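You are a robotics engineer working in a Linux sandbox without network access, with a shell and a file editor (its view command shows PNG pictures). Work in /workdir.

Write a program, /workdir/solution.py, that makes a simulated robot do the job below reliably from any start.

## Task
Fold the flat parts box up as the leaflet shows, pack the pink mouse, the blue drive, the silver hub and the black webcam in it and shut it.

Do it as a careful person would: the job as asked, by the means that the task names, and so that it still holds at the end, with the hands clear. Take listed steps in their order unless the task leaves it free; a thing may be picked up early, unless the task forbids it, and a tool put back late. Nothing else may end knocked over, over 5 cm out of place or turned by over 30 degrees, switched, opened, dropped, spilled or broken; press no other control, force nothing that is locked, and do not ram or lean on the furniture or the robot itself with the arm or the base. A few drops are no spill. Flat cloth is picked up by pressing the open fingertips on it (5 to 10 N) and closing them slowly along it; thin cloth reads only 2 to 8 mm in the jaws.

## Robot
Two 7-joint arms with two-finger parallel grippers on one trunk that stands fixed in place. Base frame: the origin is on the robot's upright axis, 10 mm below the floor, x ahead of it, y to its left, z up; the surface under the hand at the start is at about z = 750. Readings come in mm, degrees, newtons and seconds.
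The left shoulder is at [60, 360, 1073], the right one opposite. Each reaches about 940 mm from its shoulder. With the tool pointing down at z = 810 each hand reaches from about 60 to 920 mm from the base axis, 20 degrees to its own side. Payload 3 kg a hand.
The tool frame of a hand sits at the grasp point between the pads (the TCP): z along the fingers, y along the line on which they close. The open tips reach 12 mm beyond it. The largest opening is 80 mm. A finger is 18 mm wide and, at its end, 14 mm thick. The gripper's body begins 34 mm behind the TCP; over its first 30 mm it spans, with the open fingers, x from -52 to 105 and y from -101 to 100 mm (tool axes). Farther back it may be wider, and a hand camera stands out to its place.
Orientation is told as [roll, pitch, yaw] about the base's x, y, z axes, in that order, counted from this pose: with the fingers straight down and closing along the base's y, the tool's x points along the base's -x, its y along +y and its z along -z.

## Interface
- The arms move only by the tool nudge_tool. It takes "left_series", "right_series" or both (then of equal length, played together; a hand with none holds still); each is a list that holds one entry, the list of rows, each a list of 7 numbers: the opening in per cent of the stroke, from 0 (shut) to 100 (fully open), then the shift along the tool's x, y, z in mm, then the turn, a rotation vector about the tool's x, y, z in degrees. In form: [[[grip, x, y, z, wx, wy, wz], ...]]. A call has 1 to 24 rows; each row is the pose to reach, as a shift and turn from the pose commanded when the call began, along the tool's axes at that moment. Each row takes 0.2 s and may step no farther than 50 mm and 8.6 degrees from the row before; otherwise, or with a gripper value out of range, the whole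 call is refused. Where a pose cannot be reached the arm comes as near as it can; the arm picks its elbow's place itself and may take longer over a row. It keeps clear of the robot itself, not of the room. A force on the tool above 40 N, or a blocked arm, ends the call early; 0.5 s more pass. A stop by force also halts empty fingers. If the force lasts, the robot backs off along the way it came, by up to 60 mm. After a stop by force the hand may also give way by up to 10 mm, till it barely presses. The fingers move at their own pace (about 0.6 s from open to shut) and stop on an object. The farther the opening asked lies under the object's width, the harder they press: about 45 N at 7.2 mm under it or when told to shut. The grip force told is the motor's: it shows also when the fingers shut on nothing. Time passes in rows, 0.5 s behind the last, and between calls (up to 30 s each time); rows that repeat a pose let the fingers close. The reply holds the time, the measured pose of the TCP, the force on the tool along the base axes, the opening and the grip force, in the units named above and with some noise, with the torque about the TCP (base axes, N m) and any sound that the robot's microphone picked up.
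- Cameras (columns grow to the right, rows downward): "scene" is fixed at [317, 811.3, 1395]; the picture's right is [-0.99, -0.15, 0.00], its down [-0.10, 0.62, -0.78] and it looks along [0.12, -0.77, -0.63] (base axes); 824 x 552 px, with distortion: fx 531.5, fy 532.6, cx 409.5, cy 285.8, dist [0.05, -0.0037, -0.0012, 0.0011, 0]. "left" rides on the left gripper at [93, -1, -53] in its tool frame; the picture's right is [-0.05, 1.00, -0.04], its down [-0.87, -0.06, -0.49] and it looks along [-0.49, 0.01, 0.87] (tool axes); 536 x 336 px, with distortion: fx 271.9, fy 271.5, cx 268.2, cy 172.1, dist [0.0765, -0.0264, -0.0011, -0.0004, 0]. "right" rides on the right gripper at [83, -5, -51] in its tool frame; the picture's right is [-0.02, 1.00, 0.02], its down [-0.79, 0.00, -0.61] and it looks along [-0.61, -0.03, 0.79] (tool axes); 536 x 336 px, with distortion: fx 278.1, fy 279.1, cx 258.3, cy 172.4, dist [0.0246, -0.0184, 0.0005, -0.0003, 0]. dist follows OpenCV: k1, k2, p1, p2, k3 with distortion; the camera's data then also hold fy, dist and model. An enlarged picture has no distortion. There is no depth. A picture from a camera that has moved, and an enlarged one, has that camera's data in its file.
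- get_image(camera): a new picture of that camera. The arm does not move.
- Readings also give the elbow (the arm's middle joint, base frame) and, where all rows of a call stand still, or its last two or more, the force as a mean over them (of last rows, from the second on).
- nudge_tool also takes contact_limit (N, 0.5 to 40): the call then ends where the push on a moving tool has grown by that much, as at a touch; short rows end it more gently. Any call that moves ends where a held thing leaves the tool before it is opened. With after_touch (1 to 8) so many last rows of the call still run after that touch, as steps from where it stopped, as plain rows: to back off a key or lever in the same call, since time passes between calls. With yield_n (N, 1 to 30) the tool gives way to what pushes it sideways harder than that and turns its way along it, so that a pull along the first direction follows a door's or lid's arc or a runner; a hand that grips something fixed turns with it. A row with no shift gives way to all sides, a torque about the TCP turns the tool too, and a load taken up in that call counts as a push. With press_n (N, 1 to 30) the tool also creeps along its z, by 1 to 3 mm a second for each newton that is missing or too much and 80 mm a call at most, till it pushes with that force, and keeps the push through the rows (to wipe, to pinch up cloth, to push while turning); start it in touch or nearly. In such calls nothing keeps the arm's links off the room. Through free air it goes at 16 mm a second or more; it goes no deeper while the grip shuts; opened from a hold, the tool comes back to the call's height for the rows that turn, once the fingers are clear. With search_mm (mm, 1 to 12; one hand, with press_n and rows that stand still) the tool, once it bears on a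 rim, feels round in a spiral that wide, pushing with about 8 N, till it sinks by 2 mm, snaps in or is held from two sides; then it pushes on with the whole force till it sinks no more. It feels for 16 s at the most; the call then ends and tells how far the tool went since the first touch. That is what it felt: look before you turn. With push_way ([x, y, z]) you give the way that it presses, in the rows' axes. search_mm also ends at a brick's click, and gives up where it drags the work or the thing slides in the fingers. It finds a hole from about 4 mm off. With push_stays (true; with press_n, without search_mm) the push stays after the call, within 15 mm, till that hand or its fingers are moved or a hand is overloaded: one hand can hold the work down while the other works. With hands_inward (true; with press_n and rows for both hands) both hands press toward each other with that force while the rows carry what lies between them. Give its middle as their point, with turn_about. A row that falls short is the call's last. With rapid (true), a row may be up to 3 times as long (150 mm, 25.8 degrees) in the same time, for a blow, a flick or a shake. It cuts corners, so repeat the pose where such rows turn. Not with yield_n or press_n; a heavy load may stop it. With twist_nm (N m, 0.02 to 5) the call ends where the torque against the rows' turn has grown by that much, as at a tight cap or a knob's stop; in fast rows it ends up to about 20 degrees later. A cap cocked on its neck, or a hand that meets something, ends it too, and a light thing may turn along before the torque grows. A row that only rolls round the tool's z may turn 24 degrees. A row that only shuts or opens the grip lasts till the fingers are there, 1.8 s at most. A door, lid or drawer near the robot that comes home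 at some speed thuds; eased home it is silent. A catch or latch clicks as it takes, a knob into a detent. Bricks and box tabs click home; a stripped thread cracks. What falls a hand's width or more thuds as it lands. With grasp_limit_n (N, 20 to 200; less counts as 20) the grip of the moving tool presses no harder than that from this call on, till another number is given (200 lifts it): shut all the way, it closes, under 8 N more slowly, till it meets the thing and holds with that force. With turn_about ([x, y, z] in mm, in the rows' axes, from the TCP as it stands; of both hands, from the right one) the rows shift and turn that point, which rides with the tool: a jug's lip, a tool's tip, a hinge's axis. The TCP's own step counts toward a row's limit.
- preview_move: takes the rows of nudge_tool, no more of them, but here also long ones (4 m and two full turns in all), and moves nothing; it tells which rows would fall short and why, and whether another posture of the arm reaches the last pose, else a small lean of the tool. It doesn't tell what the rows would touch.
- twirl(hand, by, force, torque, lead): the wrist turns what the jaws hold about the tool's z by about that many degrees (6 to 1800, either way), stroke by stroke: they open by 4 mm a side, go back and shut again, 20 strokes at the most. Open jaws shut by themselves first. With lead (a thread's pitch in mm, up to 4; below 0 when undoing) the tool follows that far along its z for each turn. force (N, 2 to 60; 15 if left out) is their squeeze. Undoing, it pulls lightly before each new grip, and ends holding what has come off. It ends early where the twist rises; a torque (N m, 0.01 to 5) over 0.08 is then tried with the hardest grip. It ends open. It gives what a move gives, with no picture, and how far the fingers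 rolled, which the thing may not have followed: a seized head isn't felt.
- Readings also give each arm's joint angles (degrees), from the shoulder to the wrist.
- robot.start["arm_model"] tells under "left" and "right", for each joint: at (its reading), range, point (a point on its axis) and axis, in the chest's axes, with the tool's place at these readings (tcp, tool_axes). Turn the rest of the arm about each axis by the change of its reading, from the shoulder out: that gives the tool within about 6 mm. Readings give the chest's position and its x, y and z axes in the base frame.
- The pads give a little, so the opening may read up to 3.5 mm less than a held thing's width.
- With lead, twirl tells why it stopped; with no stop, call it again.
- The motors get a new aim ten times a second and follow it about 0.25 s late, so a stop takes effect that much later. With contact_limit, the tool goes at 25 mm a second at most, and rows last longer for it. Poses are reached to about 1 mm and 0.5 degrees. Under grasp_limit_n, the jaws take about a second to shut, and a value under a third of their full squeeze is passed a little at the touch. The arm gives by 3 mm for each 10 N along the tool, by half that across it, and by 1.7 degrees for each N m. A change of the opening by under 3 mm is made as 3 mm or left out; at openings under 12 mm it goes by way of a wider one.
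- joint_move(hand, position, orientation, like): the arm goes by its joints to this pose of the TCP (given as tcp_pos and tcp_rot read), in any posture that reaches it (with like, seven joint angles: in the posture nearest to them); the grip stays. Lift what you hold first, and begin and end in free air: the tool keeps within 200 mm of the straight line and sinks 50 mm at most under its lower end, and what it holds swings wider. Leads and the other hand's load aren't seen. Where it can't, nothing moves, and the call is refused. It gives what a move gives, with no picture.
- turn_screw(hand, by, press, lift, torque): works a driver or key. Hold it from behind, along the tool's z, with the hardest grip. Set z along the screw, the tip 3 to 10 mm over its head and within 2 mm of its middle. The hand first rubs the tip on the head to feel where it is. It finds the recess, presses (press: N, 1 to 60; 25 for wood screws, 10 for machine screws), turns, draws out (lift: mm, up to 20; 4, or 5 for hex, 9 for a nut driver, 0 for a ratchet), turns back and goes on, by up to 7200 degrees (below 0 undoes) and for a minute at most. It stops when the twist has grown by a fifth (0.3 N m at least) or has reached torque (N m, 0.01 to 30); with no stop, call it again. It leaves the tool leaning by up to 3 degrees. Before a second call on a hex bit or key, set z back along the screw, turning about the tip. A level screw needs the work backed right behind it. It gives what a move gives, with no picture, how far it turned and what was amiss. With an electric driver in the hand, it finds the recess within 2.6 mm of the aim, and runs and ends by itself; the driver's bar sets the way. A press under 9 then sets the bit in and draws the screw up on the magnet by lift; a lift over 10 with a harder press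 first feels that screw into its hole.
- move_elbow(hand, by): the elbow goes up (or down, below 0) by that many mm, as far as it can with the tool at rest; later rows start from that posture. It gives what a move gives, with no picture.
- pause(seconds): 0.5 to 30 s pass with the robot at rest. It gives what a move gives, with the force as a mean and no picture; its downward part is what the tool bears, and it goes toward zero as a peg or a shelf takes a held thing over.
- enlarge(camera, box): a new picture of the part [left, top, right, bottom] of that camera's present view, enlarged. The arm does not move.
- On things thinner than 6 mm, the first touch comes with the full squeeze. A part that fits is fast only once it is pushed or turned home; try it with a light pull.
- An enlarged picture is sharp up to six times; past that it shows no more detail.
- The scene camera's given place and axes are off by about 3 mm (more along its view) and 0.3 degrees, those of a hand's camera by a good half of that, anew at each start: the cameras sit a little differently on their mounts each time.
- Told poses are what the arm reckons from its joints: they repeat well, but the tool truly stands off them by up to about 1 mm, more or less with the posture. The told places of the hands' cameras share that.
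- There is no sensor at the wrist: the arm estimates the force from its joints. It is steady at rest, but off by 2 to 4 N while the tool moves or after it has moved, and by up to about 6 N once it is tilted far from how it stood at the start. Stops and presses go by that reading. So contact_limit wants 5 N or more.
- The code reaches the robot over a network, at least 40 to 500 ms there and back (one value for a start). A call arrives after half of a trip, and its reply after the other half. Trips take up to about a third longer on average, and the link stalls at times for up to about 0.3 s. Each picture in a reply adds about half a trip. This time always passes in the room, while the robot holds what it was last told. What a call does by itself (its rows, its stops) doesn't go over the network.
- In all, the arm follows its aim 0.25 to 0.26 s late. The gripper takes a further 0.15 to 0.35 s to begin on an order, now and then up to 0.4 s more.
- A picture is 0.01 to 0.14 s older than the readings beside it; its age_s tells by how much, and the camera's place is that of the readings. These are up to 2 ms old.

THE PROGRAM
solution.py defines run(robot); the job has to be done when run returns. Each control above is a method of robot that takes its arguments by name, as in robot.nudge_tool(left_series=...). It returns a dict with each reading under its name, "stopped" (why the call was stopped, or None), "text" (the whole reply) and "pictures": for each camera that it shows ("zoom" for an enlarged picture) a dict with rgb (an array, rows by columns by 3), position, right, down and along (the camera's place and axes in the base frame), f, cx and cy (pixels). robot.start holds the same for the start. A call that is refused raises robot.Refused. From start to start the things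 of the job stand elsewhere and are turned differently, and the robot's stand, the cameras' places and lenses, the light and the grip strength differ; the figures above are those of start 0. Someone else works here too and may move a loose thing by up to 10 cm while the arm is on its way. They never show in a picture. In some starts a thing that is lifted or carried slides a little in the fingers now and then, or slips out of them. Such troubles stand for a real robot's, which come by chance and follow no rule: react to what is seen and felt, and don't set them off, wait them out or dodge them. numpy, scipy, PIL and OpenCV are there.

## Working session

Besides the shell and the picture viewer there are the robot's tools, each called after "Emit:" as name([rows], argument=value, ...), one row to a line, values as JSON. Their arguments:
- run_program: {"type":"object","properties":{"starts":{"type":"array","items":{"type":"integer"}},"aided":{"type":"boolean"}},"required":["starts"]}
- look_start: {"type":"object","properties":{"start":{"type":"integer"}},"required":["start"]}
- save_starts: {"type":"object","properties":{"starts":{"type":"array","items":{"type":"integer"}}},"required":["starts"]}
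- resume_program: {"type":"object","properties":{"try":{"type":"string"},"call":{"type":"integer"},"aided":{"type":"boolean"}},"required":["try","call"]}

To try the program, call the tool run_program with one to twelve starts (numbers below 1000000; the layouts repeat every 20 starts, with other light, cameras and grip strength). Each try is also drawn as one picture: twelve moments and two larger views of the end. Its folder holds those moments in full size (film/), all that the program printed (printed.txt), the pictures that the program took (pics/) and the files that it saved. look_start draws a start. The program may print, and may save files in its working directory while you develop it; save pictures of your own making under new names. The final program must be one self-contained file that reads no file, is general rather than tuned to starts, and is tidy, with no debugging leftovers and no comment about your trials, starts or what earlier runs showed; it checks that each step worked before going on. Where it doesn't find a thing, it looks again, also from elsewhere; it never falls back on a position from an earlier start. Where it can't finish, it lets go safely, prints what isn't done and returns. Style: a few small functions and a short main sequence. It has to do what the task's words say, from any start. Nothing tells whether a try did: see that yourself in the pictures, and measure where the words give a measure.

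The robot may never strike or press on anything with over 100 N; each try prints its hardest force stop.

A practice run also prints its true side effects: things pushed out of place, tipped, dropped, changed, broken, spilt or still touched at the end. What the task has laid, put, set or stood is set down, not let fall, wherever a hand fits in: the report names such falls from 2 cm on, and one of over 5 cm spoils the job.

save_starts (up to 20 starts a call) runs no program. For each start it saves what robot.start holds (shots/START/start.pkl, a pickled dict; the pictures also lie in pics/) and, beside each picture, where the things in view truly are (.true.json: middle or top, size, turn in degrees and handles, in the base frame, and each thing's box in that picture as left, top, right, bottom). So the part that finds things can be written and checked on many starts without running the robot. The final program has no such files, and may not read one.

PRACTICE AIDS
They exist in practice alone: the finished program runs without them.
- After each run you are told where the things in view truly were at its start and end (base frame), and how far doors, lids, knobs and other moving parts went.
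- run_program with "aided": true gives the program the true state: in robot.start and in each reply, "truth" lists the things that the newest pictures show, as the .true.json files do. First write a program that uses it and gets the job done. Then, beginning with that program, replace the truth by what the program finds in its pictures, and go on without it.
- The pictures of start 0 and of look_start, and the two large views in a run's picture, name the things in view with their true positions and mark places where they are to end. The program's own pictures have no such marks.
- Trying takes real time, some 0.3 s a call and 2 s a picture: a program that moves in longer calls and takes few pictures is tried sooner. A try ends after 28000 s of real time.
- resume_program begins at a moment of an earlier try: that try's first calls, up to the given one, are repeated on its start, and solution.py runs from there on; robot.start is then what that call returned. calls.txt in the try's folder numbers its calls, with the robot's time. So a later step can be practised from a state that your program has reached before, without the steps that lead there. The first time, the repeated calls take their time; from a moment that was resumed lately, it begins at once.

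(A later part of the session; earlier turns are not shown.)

```bash
cd /workdir && ls -la . src dev && cat dev/mk.sh && cat src/10_geometry.py src/20_blank.py
```

```text
.:
total 68
drwxr-xr-x  8 agent agent  4096 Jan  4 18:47 .
drwxr-xr-x 22 root  root   4096 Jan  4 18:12 ..
drwxr-xr-x  2 agent agent  4096 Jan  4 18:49 dev
drwxr-xr-x  2 agent agent  4096 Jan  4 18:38 pics
drwxr-xr-x 33 agent agent  4096 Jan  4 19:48 runs
drwxr-xr-x 22 agent agent  4096 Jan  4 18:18 shots
-rw-r--r--  1 agent agent 30854 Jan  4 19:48 solution.py
drwxr-xr-x  2 agent agent  4096 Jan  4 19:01 src
drwxr-xr-x  3 agent agent  4096 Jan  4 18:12 start0

dev:
total 68
drwxr-xr-x 2 agent agent 4096 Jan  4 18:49 .
drwxr-xr-x 8 agent agent 4096 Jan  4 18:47 ..
-rw-r--r-- 1 agent agent 1064 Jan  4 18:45 arm.py
-rw-r--r-- 1 agent agent  617 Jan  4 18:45 chk.py
-rw-r--r-- 1 agent agent 1321 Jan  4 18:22 geo.py
-rw-r--r-- 1 agent agent 5003 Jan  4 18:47 hooks.py
-rw-r--r-- 1 agent agent  405 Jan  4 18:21 leaf.py
-rw-r--r-- 1 agent agent 7776 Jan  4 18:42 lib.py
-rw-r--r-- 1 agent agent 1114 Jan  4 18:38 maps.py
-rwxr-xr-x 1 agent agent   81 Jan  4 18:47 mk.sh
-rwxr-xr-x 1 agent agent 1105 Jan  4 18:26 mont.py
-rw-r--r-- 1 agent agent  700 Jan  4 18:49 off.py
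-rw-r--r-- 1 agent agent 1236 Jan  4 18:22 ortho.py
-rw-r--r-- 1 agent agent  768 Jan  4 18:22 poses.npy
-rw-r--r-- 1 agent agent  640 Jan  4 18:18 sum.py

src:
total 36
drwxr-xr-x 2 agent agent 4096 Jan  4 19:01 .
drwxr-xr-x 8 agent agent 4096 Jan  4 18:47 ..
-rw-r--r-- 1 agent agent 2657 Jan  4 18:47 10_geometry.py
-rw-r--r-- 1 agent agent 2777 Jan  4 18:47 20_blank.py
-rw-r--r-- 1 agent agent 7861 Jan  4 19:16 30_arm.py
-rw-r--r-- 1 agent agent 7488 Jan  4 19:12 40_plan.py
-rw-r--r-- 1 agent agent 3596 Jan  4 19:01 60_fold.py
#!/bin/bash
cat /workdir/src/*.py /workdir/dev/hooks.py - > /workdir/solution.py
"""Fold the flat parts box, pack the four things in it and shut it.

Lengths are in mm and angles in degrees. The box frame has its origin on the table under the
middle of the box's floor, y toward the lid and z up.
"""
from collections import namedtuple
from itertools import product

import cv2
import numpy as np
from scipy import ndimage
from scipy.optimize import least_squares
from scipy.spatial.distance import cdist
from scipy.spatial.transform import Rotation


class Trouble(Exception):
    """A step did not work out."""


# ---------------------------------------------------------------- geometry

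def vec(*values):
    return np.array(values, float)


X, Y, UP = np.eye(3)
TOOL_DOWN = np.diag([-1.0, 1.0, -1.0])
Pose = namedtuple("Pose", "p R gap")


def turn(axis, angle):
    return Rotation.from_rotvec(np.multiply.outer(angle, axis), degrees=True).as_matrix()


def heading(angle):
    return vec(np.cos(np.radians(angle)), np.sin(np.radians(angle)), 0)


def azimuth(v):
    return np.degrees(np.arctan2(v[..., 1], v[..., 0]))


def norm(v):
    return np.linalg.norm(v, axis=-1)


def along(corners, spacing):
    """Points along the line through the corners."""
    corners = np.asarray(corners, float)
    return np.vstack([np.linspace(a, b, int(norm(b - a) / spacing) + 2)
                      for a, b in zip(corners, corners[1:])])


def box_distance(points, low, high):
    """Signed distance of points from an axis-aligned box."""
    out = np.maximum(np.subtract(low, points), np.subtract(points, high))
    return norm(np.maximum(out, 0)) + np.minimum(out.max(-1), 0)


class Frame:
    """A place on the table with a turn about the vertical."""

    def __init__(self, origin, yaw):
        self.origin, self.yaw, self.R = np.array(origin, float), yaw, turn(UP, yaw)

    def to_base(self, points):
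        return np.asarray(points, float) @ self.R.T + self.origin

    def to_local(self, points):
        return (np.asarray(points, float) - self.origin) @ self.R

    def tool(self, camera, lean=0, toward=0):
        """Tool axes: fingers down, camera toward one azimuth, wrist leaning toward another."""
        return self.R @ turn(heading(toward + 90), lean) @ turn(UP, camera - 180) @ TOOL_DOWN

    def pose(self, point, R, gap, side=None):
        """Pose with the middle of the fingertips at the point, or, with a side (an azimuth),
        the gripping edge of the fingertip on that side."""
        y = 0 if side is None else gap / 2 * np.sign(R[:, 1] @ self.R @ heading(side))
        return Pose(self.to_base(point) - R @ vec(0, y, TIP), R, gap)


def shifted(pose, by):
    return pose._replace(p=pose.p + by)


# ---------------------------------------------------------------- the blank

CARD = 3.0
Panel = namedtuple("Panel", "parent outward hinge outline")


def mirrored(half):
    return half + [(-x, y) for x, y in reversed(half)]


def cut_blank():
    """The panels as they lie flat: parent, azimuth away from it, place of the crease, outline."""
    panels = {
        "floor": Panel(None, 0, 0, mirrored([(101.5, -81.5), (101.5, 81.5)])),
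        "front wall": Panel("floor", -90, 81.5, mirrored([(102.5, -126.5), (102.5, -81.5)])),
        "wall top": Panel("front wall", -90, 126.5, mirrored([(98.5, -133.3), (98.5, -126.5)])),
        "inner wall": Panel("wall top", -90, 133.3, mirrored([(95.5, -175.3), (98.5, -133.3)])),
        "back wall": Panel("floor", 90, 81.5, mirrored([(101, 81.5), (101, 126.5)])),
        "lid": Panel("back wall", 90, 126.5, mirrored([(97.2, 126.5), (97.2, 279.3)])),
        "flap": Panel("lid", 90, 279.3, mirrored([(91.5, 279.3), (80, 315.5)])),
    }
    for side, sign, outward in (("right", 1, 0), ("left", -1, 180)):
        for name, parent, way, hinge, outline in (
            ("side", "floor", outward, 101.5,
             [(101.5, -78.3), (146.5, -78.3), (146.5, 78.3), (101.5, 78.3)]),
            ("back ear", f"{side} side", 90, 78.3,
             [(104, 78.3), (144.5, 78.3), (144.5, 110), (134.5, 130), (104, 130)]),
            ("front ear", f"{side} side", -90, 78.3,
             [(104, -136.5), (134, -136.5), (144, -116), (144, -78.3), (104, -78.3)]),
            ("wing", "lid", outward, 97.2,
             [(97.2, 131.5), (106, 134), (118, 146), (133.2, 172), (133.2, 258), (97.2, 272)]),
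        ):
            panels[f"{side} {name}"] = Panel(parent, way, hinge,
                                             [(sign * x, y) for x, y in outline][::sign])
    return panels


PANELS = cut_blank()


def folded(name, angles, points=None):
    """Where points of a panel (its outline if none are given) are at these crease angles."""
    points = np.array(PANELS[name].outline if points is None else points, float)
    if points.shape[1] == 2:
        points = np.column_stack([points, np.full(len(points), CARD / 2)])
    while (panel := PANELS[name]).parent:
        pivot = heading(panel.outward) * panel.hinge + UP * CARD / 2
        points = (points - pivot) @ turn(heading(panel.outward - 90), angles.get(name, 0)).T + pivot
        name = panel.parent
    return points


def standing_edges(*states):
    """Points on all card edges that are off the table in any of these states."""
    outlines = [folded(name, angles) for angles in states for name in PANELS]
    points = np.vstack([along([*corners, corners[0]], 10) for corners in outlines])
    return np.unique(points[points[:, 2] > 2 * CARD].round(), axis=0)
```

```bash
cd /workdir && cat src/30_arm.py src/40_plan.py
```

```text
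# ---------------------------------------------------------------- the arms

TIP = 12.0
OPEN = 80.0
HAND_BOXES = [((-22, -101, -60), (22, 101, -34)), ((-32, -101, -140), (32, 101, -60)),
              ((-52, -40, -80), (-20, 40, -40)), ((20, -12, -95), (80, 12, -55))]


class Arm:
    """One arm: a model of its links, and the calls that move it."""

    def __init__(self, robot, name):
        self.robot, self.name, self.reply = robot, name, robot.start
        self.model = {key: np.array(value) for key, value in robot.start["arm_model"][name].items()}
        self.chest = vec(*robot.start["chest position"])
        self.shoulder = self.chest + self.model["point"][0]
        self.sign = self.model["axis"][0][2]
        self.aim = self.measured()
        self.camera = (robot.start["pictures"][name]["position"] - self.aim.p) @ self.aim.R

    def read(self, key):
        return np.array(self.reply[f"{self.name}_{key}"], float)

    def measured(self):
        R = Rotation.from_euler("xyz", self.read("tcp_rot"), degrees=True).as_matrix() @ TOOL_DOWN
        return Pose(self.read("tcp_pos"), R, float(self.read("finger_gap")))

    def joints(self):
        return self.read("joint angles")

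    def links(self, q):
        """Joint points, joint axes, tool place and tool axes for rows of joint angles."""
        R, shift, points, axes = np.tile(np.eye(3), (len(q), 1, 1)), self.chest, [], []
        model = self.model
        for axis, point, angle in zip(model["axis"], model["point"], (q - model["at"]).T):
            points.append(R @ point + shift)
            axes.append(R @ axis)
            R = R @ turn(axis, angle)
            shift = points[-1] - R @ point
        return np.array(points), np.array(axes), R @ model["tcp"] + shift, R @ model["tool_axes"].T

    def solve(self, poses, swivel=0.0):
        """Joint angles for the poses, and the degrees to spare before a joint's limit."""
        p, R = np.array([pose.p for pose in poses]), np.array([pose.R for pose in poses])
        q = np.tile(vec(0, 15, 0, 120, 0, 50, 0), (len(p), 1))
        bearing = azimuth(p - 200 * R[:, :, 2] - self.shoulder)
        q[:, 0], q[:, 2] = self.sign * bearing - 0.8 * swivel, swivel
        q[:, 6] = self.sign * (bearing - azimuth(R[:, :, 0]) + 180)
        liked = q.copy()
        for pull in [0.6] * 9 + [0] * 3:
            points, axes, at, now = self.links(q)
            error = np.hstack([(p - at) / 300, np.cross(now, R, axis=1).sum(2) / 2])[..., None]
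            J = np.dstack([np.cross(axes, at - points) / 300, axes]).transpose(1, 2, 0)
            Jt = J.transpose(0, 2, 1)
            step = np.radians((liked - q) * (0, 0, pull, 0, pull, 0, 0))[..., None]
            step = (step + Jt @ np.linalg.solve(J @ Jt + 1e-4 * np.eye(6), error - J @ step))[..., 0]
            q += np.degrees(step / np.maximum(1, 2 * np.abs(step).max(1, keepdims=True)))
        q[:, 6] = (q[:, 6] + 225) % 360 - 225
        low, high = self.model["range"].T
        low = np.maximum(low, (-180, -180, -180, 35, -180, 3, -360))  # elbow and wrist stay bent
        spare = np.minimum(q - low, high - q).min(1)
        return q, np.where(norm(error[..., 0]) < 0.003, spare, -90)

    def balls(self, q):
        """The arm as balls (centres, radii): first its foot, last its hand."""
        (_, shoulder, _, elbow, wrist, _, flange), axes, p, R = self.links(np.atleast_2d(q))
        x, y, z = R.transpose(2, 0, 1)
        upper, fore = self.sign * axes[2], self.sign * axes[4]
        balls = [(shoulder - UP * d, r) for d, r in ((290, 90), (200, 68), (120, 64))]
        balls += [(shoulder + axes[1] * d, 62) for d in (-60, 60)]
        balls += [(shoulder + upper * d, 60) for d in (130, 235)]
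        balls += [(elbow + axes[3] * d, 58) for d in (-55, 55)]
        balls += [(wrist - fore * d + axes[5] * s, r) for d, s, r in (
            (295, 0, 58), (220, 0, 58), (175, 45, 45), (130, 72, 35), (90, 82, 35), (50, 88, 36),
            (0, 82, 50), (0, 35, 50), (0, -5, 50))]
        balls += [(flange - z * d, 48) for d in (145, 107, 71, 35)]
        balls += [(p - z * d + y * s, r) for d, r in ((120, 30), (88, 34), (58, 27))
                  for s in (-77, -38, 0, 38, 77)]
        balls += [(p - z * 62 - x * 28 + y * s, 27) for s in (-25, 25)]
        balls += [(p + R @ (self.camera - (3, 0, 8)), 26)]
        return np.stack([ball[0] for ball in balls], 1), vec(*[ball[1] for ball in balls])

    def hand_clearance(self, poses, points, fingers=True):
        """For each pose, the least distance between the hand and the points."""
        if not len(points):
            return np.full(len(poses), np.inf)
        boxes = HAND_BOXES + [(self.camera - (22, 18, 26), self.camera + (15, 18, 10))]
        gaps = []
        for pose in poses:
            local = (points - pose.p) @ pose.R
            parts = [box_distance(local, *box) for box in boxes]
            if fingers:
                local[:, 1] = np.abs(local[:, 1]) - pose.gap / 2
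                parts += [box_distance(local, (-9, 0, -7), (9, 13, TIP)),
                          box_distance(local, (-10, 4, -16), (10, 20, -7)),
                          box_distance(local, (-11, 8, -34), (11, 26, -16))]
            gaps.append(np.min(parts))
        return np.array(gaps)

    def jump(self, pose, q):
        """Go to the pose by the joints."""
        angles = Rotation.from_matrix(pose.R @ TOOL_DOWN).as_euler("xyz", degrees=True)
        try:
            self.reply = self.robot.joint_move(hand=self.name, position=pose.p.tolist(),
                                               orientation=angles.tolist(), like=q.tolist())
        except self.robot.Refused as refusal:
            raise Trouble(f"the {self.name} arm finds no way: {refusal}") from None
        self.aim = pose._replace(gap=self.aim.gap)
        self.check()

    def move(self, *poses, step=30, settle=0, **options):
        """Go through the poses in straight lines, at most step mm a row."""
        path = [self.aim]
        for pose in poses:
            last = path[-1]
            swing = Rotation.from_matrix(last.R.T @ pose.R).as_rotvec(degrees=True)
            count = int(max(norm(pose.p - last.p) / step, norm(swing) / 6)) + 1
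            path += [Pose(last.p + (pose.p - last.p) * t, last.R @ turn(swing, t), pose.gap)
                     for t in np.arange(1, count + 1) / count]
        path = path[1:] + path[-1:] * settle
        for first in range(0, len(path), 24):
            part, (p, R, _) = path[first:first + 24], self.aim
            rows = [[np.clip(100 * pose.gap / OPEN, 0, 100), *(pose.p - p) @ R,
                     *Rotation.from_matrix(R.T @ pose.R).as_rotvec(degrees=True)] for pose in part]
            self.reply = self.robot.nudge_tool(**{f"{self.name}_series": [np.array(rows).tolist()]},
                                               **options)
            self.aim = part[-1]
            self.check()

    def check(self):
        problem = self.reply["stopped"] or "out of reach" in self.reply["text"] and "out of reach"
        if problem:
            self.sync()
            raise Trouble(f"the {self.name} arm: {problem}")

    def sync(self):
        """Take the measured pose as the commanded one; right only in free air."""
        self.aim = self.measured()._replace(gap=self.aim.gap)

    def grip(self, gap, **options):
        self.move(self.aim._replace(gap=gap), settle=1, **options)

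    def press(self, way, force, *poses, **options):
        """Push that way (base axes) with that force while going through the poses."""
        self.move(*poses, press_n=force, push_way=(way @ self.aim.R).tolist(), **options)

    def back_off(self, *shifts, step=20):
        """Leave a contact by these shifts, one after the other."""
        self.move(*[shifted(self.aim, by) for by in np.cumsum(shifts, 0)], step=step)
        self.sync()


# ---------------------------------------------------------------- keeping clear

LEAFLET_HALF, LEAFLET_HEIGHT, LEAFLET_SLOPE = 210.0, 265.0, 54.0
ARM_MARGIN, LEAFLET_MARGIN, AMPLE = 22.0, 8.0, 20.0
HOVER = 85.0


class Cell:
    """The two arms and what is known about the table."""

    def __init__(self, robot):
        self.robot = robot
        self.arms = self.left, self.right = Arm(robot, "left"), Arm(robot, "right")
        self.box = None      # Frame
        self.angles = {}     # crease angles by panel
        self.leaflet = None  # Frame at the middle of its lower edge, x pointing into it
        self.things = {}     # loose things by name

    def other(self, arm):
        return self.right if arm is self.left else self.left

    def obstacles(self, *states, but=None):
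        """Points on the loose things and on the card, as it is and in the given states."""
        card = standing_edges(self.angles, *[{**self.angles, **state} for state in states])
        things = [thing.points() for name, thing in self.things.items() if name != but]
        return np.vstack([self.box.to_base(card), *things])


def leaflet_distance(cell, points):
    x, y, z = np.moveaxis(cell.leaflet.to_local(points), -1, 0)
    cos, sin, _ = heading(LEAFLET_SLOPE)
    face = np.maximum.reduce([z * cos - x * sin, z - LEAFLET_HEIGHT, -x])
    beside = np.abs(y) - LEAFLET_HALF
    return np.where(beside > 0, np.hypot(np.maximum(face, 0), beside), face)


def room(cell, arm, q, others=None):
    """For rows of joint angles, the mm to spare from the leaflet, the table, the arm's own
    foot and the other arm in the given postures."""
    centres, radii = arm.balls(q)
    spare = [leaflet_distance(cell, centres) - radii - LEAFLET_MARGIN,
             2 * (centres[:, 3:, 2] - radii[3:] - cell.box.origin[2])]
    spare += [norm(centres[:, 15:] - centres[:, [k]]) - radii[15:] - radii[k] - 10 for k in range(5)]
    if others is not None:
        theirs, their_radii = cell.other(arm).balls(others)
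        for posture in theirs:
            apart = (cdist(centres.reshape(-1, 3), posture) - their_radii).min(1)
            spare.append(apart.reshape(len(centres), -1) - radii - ARM_MARGIN)
    return np.min([part.min(1) for part in spare], 0)


def ease(cell, arm, poses, others=None, swivel=0.0):
    """Joint angles for the poses, and how well each is reached: below 0 it is not."""
    q, spare = arm.solve(poses, swivel)
    return q, np.minimum(room(cell, arm, q, others), 3 * (spare - 2))


def travel(cell, arm, pose, q=None):
    """Take the hand through free air to the pose, by a detour if the direct way is tight."""
    start, end = arm.joints(), arm.solve([pose])[0][0] if q is None else q
    floor = min(arm.aim.p[2], pose.p[2]) - 12

    def clearance(a, b):
        t = np.linspace(0, 1, 13)[:, None, None]
        path = (a * (1 - t) + b * t).reshape(-1, 7)
        spare = np.minimum(room(cell, arm, path, cell.other(arm).joints()),
                           2 * (arm.links(path)[2][:, 2] - floor))
        return spare.reshape(13, -1)

    direct = clearance(start, end)
    enough = min(direct[0, 0], direct[-1, 0], AMPLE) - 3
    if direct.min() < enough:
        middle = Rotation.from_matrix(arm.links(np.linspace(start, end, 5))[3]).as_matrix()
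        detours = [Pose(p + vec(dx, -arm.sign * dy, dz), R, pose.gap)
                   for p, R in product((arm.aim.p, pose.p), middle)
                   for dx, dy, dz in product((-80, 0, 80), (0, 70, 160), (20, 110))]
        via, spare = arm.solve(detours)
        spare = np.minimum.reduce([clearance(start, via).min(0), clearance(via, end).min(0), 3 * spare])
        best = np.argmax(np.minimum(spare, enough) - (norm(via - start) + norm(via - end)) / 200)
        if max(spare[best], direct.min()) < min(enough, -8):
            raise Trouble(f"the {arm.name} arm has no clear way")
        if spare[best] > direct.min():
            arm.jump(detours[best], via[best])
    arm.jump(pose, end)
    if pose.gap != arm.aim.gap:
        arm.grip(pose.gap)


def rise(cell, arm, height=HOVER):
    """Lift the fingertips straight up to that height over the table."""
    missing = cell.box.origin[2] + height + TIP - arm.measured().p[2]
    if missing > 3:
        arm.back_off(UP * (missing + 8))


def stand_by(cell, arm):
    """Take the arm to its own side, out of the other one's way."""
    rise(cell, arm)
    bearing = -arm.sign * 12
    place = Frame((*arm.shoulder[:2], cell.box.origin[2]), bearing)
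    travel(cell, arm, place.pose((420, 0, 240), place.tool(180), arm.aim.gap))


def hovering(cell, pose):
    return shifted(pose, UP * max(0, cell.box.origin[2] + HOVER + TIP - pose.p[2]))


def plan_hold(cell, ways, spots, sweep):
    """Choose one of the ways (arm, poses, cost) to do a fold, and a pose in which the other hand
    presses the card down at one of the spots meanwhile: (way's index, pose, joints, mm to spare)."""
    box, obstacles, best, holds = cell.box, cell.obstacles(*sweep), (-np.inf,), {}
    for index, (arm, poses, cost) in enumerate(ways):
        poses = [hovering(cell, poses[0]), *poses, hovering(cell, poses[-1])]
        path, spare = ease(cell, arm, poses)
        spare = min(spare.min(), AMPLE, 90 - np.ptp(path[:, 6]))
        if spare - cost <= max(best[0], -AMPLE - cost):
            continue
        holder = cell.other(arm)
        if holder not in holds:
            holds[holder] = hold_poses(cell, holder, spots, obstacles)
        options, q, their_spare, their_cost = holds[holder]
        if not options:
            continue
        both = np.minimum.reduce([their_spare, room(cell, holder, q, path), np.full(len(q), spare)])
        lever = norm(np.array([option.p for option in options]) - poses[1].p) / 40
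        score = both - cost - their_cost - lever
        k = np.argmax(score)
        if score[k] > best[0]:
            best = (score[k], index, options[k], q[k], both[k])
    if len(best) == 1 or best[-1] < -8:
        raise Trouble("the hands find no room for a fold")
    return best[1:]


def hold_poses(cell, arm, spots, obstacles):
    """The poses in which the open hand can press on the spots, with joints, room and cost."""
    box = cell.box
    grid = list(product(spots, range(0, 360, 15), (-40, -25, -12, 0, 12, 22)))
    poses = [box.pose((*spot, CARD + abs(lean) / 9), box.tool(camera, lean, camera), OPEN)
             for spot, camera, lean in grid]
    free = 5 * (arm.hand_clearance(poses, obstacles) - 1.5)
    keep = np.repeat(np.flatnonzero(free > 0), 2)
    swivel = np.resize((0.0, -50.0), len(keep))
    q, spare = ease(cell, arm, [poses[k] for k in keep], swivel=swivel)
    cost = np.abs([grid[k][2] for k in keep]) / 12 + np.abs(swivel) / 20
    good = spare > -8
    return ([poses[k] for k in keep[good]], q[good], np.minimum(spare, free[keep])[good], cost[good])


def hold_down(cell, ways, spots, sweep):
    """Press the card down with one hand and bring the other over the start of the best of the
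    ways; returns that way's index."""
    index, pose, q, _ = plan_hold(cell, ways, spots, sweep)
    arm, poses, _ = ways[index]
    holder = cell.other(arm)
    stand_by(cell, arm)
    above = hovering(cell, pose)
    travel(cell, holder, above, holder.solve([above], q[2])[0][0])
    holder.move(shifted(pose, UP * 5), step=20)
    holder.move(shifted(pose, UP * -2), step=3)
    holder.press(-UP, 28, settle=9, push_stays=True)
    travel(cell, arm, hovering(cell, poses[0]))
    return index
```

```bash
cd /workdir && cat src/60_fold.py dev/hooks.py dev/off.py dev/mont.py; tail -50 solution.py
```

```text
# ---------------------------------------------------------------- folding

FLOOR_SPOTS = list(product((-40, -15, 15, 40), (-36, 0, 36)))
LID_SPOTS = list(product((-35, 0, 35), (145, 175, 205, 235, 260)))
FLAT_SPOTS = list(product((-40, 0, 40), (-150, -105, -50, 0, 55, 105, 160)))


class Crease:
    """Poses for the finger that folds a flat panel up; the other finger stays over the card."""

    def __init__(self, box, name, width, station, flip):
        self.box, self.panel, self.width = box, PANELS[name], width
        self.out = heading(self.panel.outward)
        self.origin = self.out * self.panel.hinge + np.abs(self.out[[1, 0, 2]]) * station
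        self.R = box.tool(self.panel.outward + flip, 2.7, self.panel.outward)

    def at(self, out, height):
        return self.box.pose(self.origin + self.out * out + UP * height, self.R, OPEN,
                             self.panel.outward)

    def arc(self, angle, radius):
        """The fingertip on the panel's outer face when that stands at this angle."""
        cos, sin, _ = heading(angle)
        return self.at(radius * cos + CARD / 2 * sin, radius * sin + CARD / 2 * (1 - cos))


def lift_edge(arm, crease, rise_to=55):
    """Set the finger on the table beside the panel's edge, push on the edge and take it up."""
    inward = -crease.box.R @ crease.out
    arm.move(crease.at(crease.width + 6, 8), step=20)
    arm.move(crease.at(crease.width + 6, -2.5), step=3, settle=1)
    sunk = arm.measured().p[2] - arm.aim.p[2]
    arm.move(shifted(arm.aim, UP * (sunk - 0.8) + inward * 3))
    start = crease.arc(0, crease.width).p
    arm.press(inward, 13, *[shifted(arm.aim, crease.arc(angle, crease.width).p - start)
                            for angle in [0] * 10 + list(np.linspace(2, rise_to, 14))])
    arm.sync()
    log('lifted %.1f' % sunk, arm)


def fold_panel(cell, name, width, stations, spots, angle):
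    """Lift a flat panel off the table and bend it over to that angle; it springs part way back."""
    radius = width - 10
    options = [(arm, Crease(cell.box, name, width, station, flip))
               for arm, station, flip in product(cell.arms, stations, (90, -90))]
    ways = [(arm, [crease.at(width + 8, 0), crease.arc(90, radius), crease.arc(angle, radius),
                   crease.at(30, 50)], 0) for arm, crease in options]
    sweep = [{name: a} for a in np.linspace(60, angle, 6)]
    arm, crease = options[hold_down(cell, ways, spots, sweep)]
    lift_edge(arm, crease)
    arm.move(*[crease.arc(a, radius) for a in np.linspace(90, angle, 9)], step=5, settle=1)
    log('bent', arm)
    arm.move(*[crease.arc(a, radius + 3) for a in np.linspace(angle - 10, 60, 5)],
             crease.at(30, HOVER), step=20)
    arm.sync()
    log(' off', arm)
    stand_by(cell, arm)
    rise(cell, cell.other(arm))


def fold_ear(cell, name):
    """Sweep the shut fingers round the end of a standing side to bend its ear well inward."""
    sign = vec(1 if "right" in name else -1, 1 if "back" in name else -1, 1)
    track = sign * [(140, 113, 22), (90, 115, 22), (72, 95, 22), (76, 60, 22),
                    (66, 90, 22), (66, 112, 40)]
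    ways = [(arm, [cell.box.pose(point, cell.box.tool(camera), 0) for point in track], 0)
            for arm, camera in product(cell.arms, range(0, 360, 90))]
    arm, poses, _ = ways[hold_down(cell, ways, FLAT_SPOTS, [{name: a} for a in (60, 90, 120, 150)])]
    arm.move(poses[0], step=20)
    arm.move(*poses[1:4], step=8)
    log('ear', arm)
    arm.move(*poses[4:], step=20)
    stand_by(cell, arm)
    log(' off', arm)
    rise(cell, cell.other(arm))



# ======== DEV HOOKS
import time
np.set_printoptions(precision=1, suppress=True, linewidth=200)
POSES = [[423.97, 130.31, 751.02, -8.95], [618.24, 71.6, 736.02, 11.14], [616.38, 100.02, 738.02, 20.69], [506.12, 78.28, 739.98, 25.6], [687.78, 200.65, 740.02, -8.08], [512.08, 244.99, 739.02, -12.55], [587.06, 217.77, 747.02, -11.31], [434.83, 171.62, 732.98, 5.88], [522.71, 68.17, 739.98, -1.97], [434.19, 261.43, 732.98, 20.97], [521.03, 247.81, 749.02, 30.6], [572.91, 190.04, 733.02, 10.08], [390.74, 218.93, 739.98, 2.77], [525.82, 209.43, 735.98, -0.24], [458.38, 160.1, 744.98, -7.91], [582.83, 199.81, 747.98, 55.73], [560.26, 221.81, 745.98, 35.67], [518.16, 16.38, 740.02, -22.67], [488.86, 289.36, 748.98, 3.17], [488.97, 233.15, 746.02, -5.04]]
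MODEL = {'left': {'at': [11.08, 16.79, 4.71, 109.25, -1.67, 54.0, 16.64], 'range': [[-164.0, 164.0], [-99.0, 99.0], [-164.0, 164.0], [6.0, 174.0], [-164.0, 164.0], [-33.0, 179.0], [-209.0, 119.0]], 'point': [[60.0, 360.0, 0.0], [60.0, 360.0, 0.0], [149.6, 342.4, 302.5], [225.5, 320.7, 278.8], [570.5, 220.5, 119.9], [570.5, 220.5, 119.9], [654.8, 195.3, 12.9]], 'axis': [[0.0, 0.0, -1.0], [0.1922, 0.9813, 0.0], [-0.2836, 0.0555, -0.9573], [0.2688, 0.9629, -0.0237], [-0.7755, 0.231, 0.5875], [0.2854, 0.9584, -0.0001], [-0.0002, 0.0002, 1.0]], 'slides': [False, False, False, False, False, False, False], 'tcp': [654.9, 195.3, -87.1], 'tool_axes': [[-1.0, -0.001, -0.0002], [-0.001, 1.0, -0.0002], [0.0002, -0.0002, -1.0]]}, 'right': {'at': [4.9, -21.08, 5.04, 151.6, 2.4, 49.42, 8.04], 'range': [[-164.0, 164.0], [-99.0, 99.0], [-164.0, 164.0], [6.0, 174.0], [-164.0, 164.0], [-33.0, 179.0], [-209.0, 119.0]], 'point': [[60.0, -360.0, 0.0], [60.0, -360.0, 0.0], [-53.2, -369.7, 294.9], [22.5, -355.9, 324.4], [363.9, -304.2, 137.3], [363.9, -304.2, 137.3], [451.1, -291.8, 30.3]], 'axis': [[0.0, 0.0, 1.0], [-0.0854, 0.9963, 0.0], [-0.3583, -0.0307, 0.9331], [-0.1668, 0.9855, -0.0316], [0.7521, 0.1064, -0.6504], [-0.1399, 0.9902, 0.0002], [0.0, 0.0002, -1.0]], 'slides': [False, False, False, False, False, False, False], 'tcp': [451.1, -291.8, -69.7], 'tool_axes': [[-1.0, -0.0001, 0.0], [-0.0001, 1.0, 0.0002], [0.0, 0.0002, -1.0]]}}
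DEV = {'T': {}, 'fresh': set(), 'n': 0}
class Spy:
    def __init__(s, robot):
        s.r = robot; s.Refused = robot.Refused; s.start = dict(robot.start); s.note(robot.start)
        if 'arm_model' not in s.start or 'left' not in s.start['pictures']:
            s.start = s.pause(seconds=0.5); s.start['arm_model'] = MODEL
            s.start['pictures'] = {c: s.get_image(camera=c)['pictures'][c] for c in ('left', 'right', 'scene')}
    def note(s, r):
        if r.get('truth'): DEV['fresh'] = set()
        for t in r.get('truth') or []:
            n = t['name'].replace('flat parts box ', '').replace('lid wing', 'wing').replace('lid flap', 'flap'); DEV['T'][n] = t; DEV['fresh'].add(n)
        for l in r['text'].split('\n'):
            if l.startswith(('sound', 'stopped in')) or 'out of reach' in l: print('   #%d' % DEV['n'], l[:170])
        return r
    def __getattr__(s, k):
        def call(**kw):
            DEV['n'] += 1
            return s.note(getattr(s.r, k)(**kw))
        return call
def state(all=False):
    T = DEV['T']; b = T.get('flat parts box')
    if not b: return ''
    return f"box {b['centre'][0]:.0f},{b['centre'][1]:.0f},{b['yaw']:.0f}" + (f" TILT{b['tilt']} " if b['tilt'] else ' ') + ' '.join(''.join(w[0] for w in n.split()) + f"={t['now']:.0f}" for n, t in sorted(T.items()) if 'now' in t and (all or abs(t['now'] - DEV.setdefault('shown', {}).get(n, 0)) > 1.5) and not DEV.setdefault('shown', {}).update({n: t['now']}))
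def log(tag, arm):
    B = DEV['cell'].box; m = arm.measured()
    print('#%d' % DEV['n'], tag, arm.name[0], B.to_local(m.p + m.R[:, 2] * TIP).round(), 'F', (arm.read('contact_force') @ B.R).round(), 'g%.0f' % m.gap, state())
def true_box():
    b = DEV['T']['flat parts box']
    for x, y, z, a in POSES:
        if abs(x - b['centre'][0]) < .8 and abs(y - b['centre'][1]) < .8 and abs(a - b['yaw']) < .7: return Frame((x, y, z - 1.5), a)
    return Frame((*b['centre'][:2], b['foot_top_z'][0]), b['yaw'])
def true_look(cell):
    cell.box = true_box(); cell.angles.update({n: t['now'] for n, t in DEV['T'].items() if 'now' in t})
    l = DEV['T'].get('box leaflet')
    if l: cell.leaflet = Frame(vec(*l['centre'][:2], l['foot_top_z'][0]) - 96.5 * heading(l['yaw'] + 90), l['yaw'] + 90)
_plan_hold = plan_hold
def plan_hold(cell, ways, spots, sweep):
    t = time.time(); r = _plan_hold(cell, ways, spots, sweep); w = ways[r[0]]; B = cell.box
    print('plan', w[0].name[0], B.to_local(w[1][0].p).round(), 'cam%.0f' % azimuth(w[1][0].R[:, 0] @ B.R), '| hold', B.to_local(r[1].p).round(), 'cam%.0f' % azimuth(r[1].R[:, 0] @ B.R), 'lean%.0f' % np.degrees(np.arcsin(-r[1].R[2, 0])), 'sw%.0f' % r[2][2], 'spare %.0f' % r[3], '%.1fs' % (time.time() - t))
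    return r
def begin(robot):
    cell = DEV['cell'] = Cell(Spy(robot)); return cell
import pickle, json, glob, sys, time
src = ''.join(open(f).read() for f in sorted(glob.glob('/workdir/src/*.py'))) + open('/workdir/dev/hooks.py').read()
open('/tmp/all.py','w').write(src)
exec(compile(src, '/tmp/all.py', 'exec'))
class Fake:
    class Refused(Exception): pass
    def __init__(s, n):
        s.start = pickle.load(open(f'/workdir/shots/{n}/start.pkl', 'rb'))
        T = {}
        for c in ('left', 'right', 'scene'):
            t = json.load(open(f'/workdir/shots/{n}/pics/000_{c}.true.json'))
            for x in t['things']: T[x['name']] = x
        s.start['truth'] = list(T.values())
def load(n):
    DEV['T'].clear()
    cell = begin(Fake(n)); true_look(cell); return cell
#!/usr/bin/env python3
"""mont.py [run] [cols] [width] [first] [last]: montage of a run's pictures -> pics/m.png"""
import sys,glob,cv2,numpy as np,os
a=sys.argv[1:]
runs=sorted(glob.glob('/workdir/runs/*'),key=lambda d:int(os.path.basename(d).split('_')[0]))
d=runs[-1] if not a or a[0]=='-' else [r for r in runs if int(os.path.basename(r).split('_')[0])==int(a[0])][0]
cols=int(a[1]) if len(a)>1 else 3; w=int(a[2]) if len(a)>2 else 500
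fs=sorted(f for f in glob.glob(d+'/pics/*.png') if not os.path.basename(f).startswith('000'))
if len(a)>3 and ',' in a[3]: fs=[fs[int(i)] for i in a[3].split(',') if i]
else: fs=fs[int(a[3]) if len(a)>3 else 0:int(a[4]) if len(a)>4 else None]
ims=[]
for f in fs:
    im=cv2.imread(f); im=cv2.resize(im,(w,w*2//3),interpolation=cv2.INTER_AREA)
    im=np.clip(im*min(2.5,200/np.percentile(im,95)),0,255).astype('u1')
    cv2.putText(im,os.path.basename(f)[:-4],(3,14),0,.5,(0,255,255)); ims.append(im)
while len(ims)%cols: ims.append(ims[0]*0)
cv2.imwrite('/workdir/pics/m.png',np.vstack([np.hstack(ims[i:i+cols]) for i in range(0,len(ims),cols)])); print(d,len(fs))
        return r
    def __getattr__(s, k):
        def call(**kw):
            DEV['n'] += 1
            return s.note(getattr(s.r, k)(**kw))
        return call
def state(all=False):
    T = DEV['T']; b = T.get('flat parts box')
    if not b: return ''
    return f"box {b['centre'][0]:.0f},{b['centre'][1]:.0f},{b['yaw']:.0f}" + (f" TILT{b['tilt']} " if b['tilt'] else ' ') + ' '.join(''.join(w[0] for w in n.split()) + f"={t['now']:.0f}" for n, t in sorted(T.items()) if 'now' in t and (all or abs(t['now'] - DEV.setdefault('shown', {}).get(n, 0)) > 1.5) and not DEV.setdefault('shown', {}).update({n: t['now']}))
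def log(tag, arm):
    B = DEV['cell'].box; m = arm.measured()
    print('#%d' % DEV['n'], tag, arm.name[0], B.to_local(m.p + m.R[:, 2] * TIP).round(), 'F', (arm.read('contact_force') @ B.R).round(), 'g%.0f' % m.gap, state())
def true_box():
    b = DEV['T']['flat parts box']
    for x, y, z, a in POSES:
        if abs(x - b['centre'][0]) < .8 and abs(y - b['centre'][1]) < .8 and abs(a - b['yaw']) < .7: return Frame((x, y, z - 1.5), a)
    return Frame((*b['centre'][:2], b['foot_top_z'][0]), b['yaw'])
def true_look(cell):
    cell.box = true_box(); cell.angles.update({n: t['now'] for n, t in DEV['T'].items() if 'now' in t})
    l = DEV['T'].get('box leaflet')
    if l: cell.leaflet = Frame(vec(*l['centre'][:2], l['foot_top_z'][0]) - 96.5 * heading(l['yaw'] + 90), l['yaw'] + 90)
_plan_hold = plan_hold
def plan_hold(cell, ways, spots, sweep):
    t = time.time(); r = _plan_hold(cell, ways, spots, sweep); w = ways[r[0]]; B = cell.box
    print('plan', w[0].name[0], B.to_local(w[1][0].p).round(), 'cam%.0f' % azimuth(w[1][0].R[:, 0] @ B.R), '| hold', B.to_local(r[1].p).round(), 'cam%.0f' % azimuth(r[1].R[:, 0] @ B.R), 'lean%.0f' % np.degrees(np.arcsin(-r[1].R[2, 0])), 'sw%.0f' % r[2][2], 'spare %.0f' % r[3], '%.1fs' % (time.time() - t))
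    return r
def begin(robot):
    cell = DEV['cell'] = Cell(Spy(robot)); return cell
def run(robot):
    cell = begin(robot); true_look(cell); box = cell.box
    for arm, name, out, cam, limit in ((cell.left, 'right side', 0, 90, 20), (cell.right, 'left side', 180, -90, 200)):
        stand_by(cell, cell.other(arm)); true_look(cell); box = cell.box
        o = heading(out)
        def P(up, roll, gap, z=3):
            c, s, _ = heading(roll); d = 13 + gap / 2
            return box.pose(o * (101.5 + up + d * c) + UP * (z + d * s), box.tool(cam, -roll, out), gap)
        def show(tag):
            m = arm.measured()
            print(DEV['n'], tag, box.to_local(m.p + m.R[:, 2] * 12), 'F', arm.read('contact_force') @ box.R, 'gap', m.gap, 'grip', arm.read('grip_force'), DEV['T'][name]['now'], DEV['T']['flat parts box']['centre'], DEV['T']['flat parts box']['yaw'])
        travel(cell, arm, hovering(cell, P(-42, -2, 80)))
        for rep in range(2):
            arm.move(P(-42, -2, 80, 8), step=20); arm.move(P(-42, -2, 80, 1), step=3)
            z0 = arm.measured().p[2]
            arm.press(-UP, 28, *[P(-42, -2, g, 1) for g in (80, 80, 80, 80, 76.9, 76.9, 73.8, 73.8, 70.7, 70.7, 70.7)], grasp_limit_n=limit); show('pinch')
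            for k in range(1, 9):
                arm.press(-UP, 28, P(-42 + 1.5 * k, 3 * k, 70.7 - 3.05 * k, 1), settle=1); show(3 * k)
            arm.move(shifted(arm.aim, UP * 12)._replace(gap=80), settle=2); arm.back_off(UP * 20); show('off')
            true_look(cell); box = cell.box
        rise(cell, arm)
```

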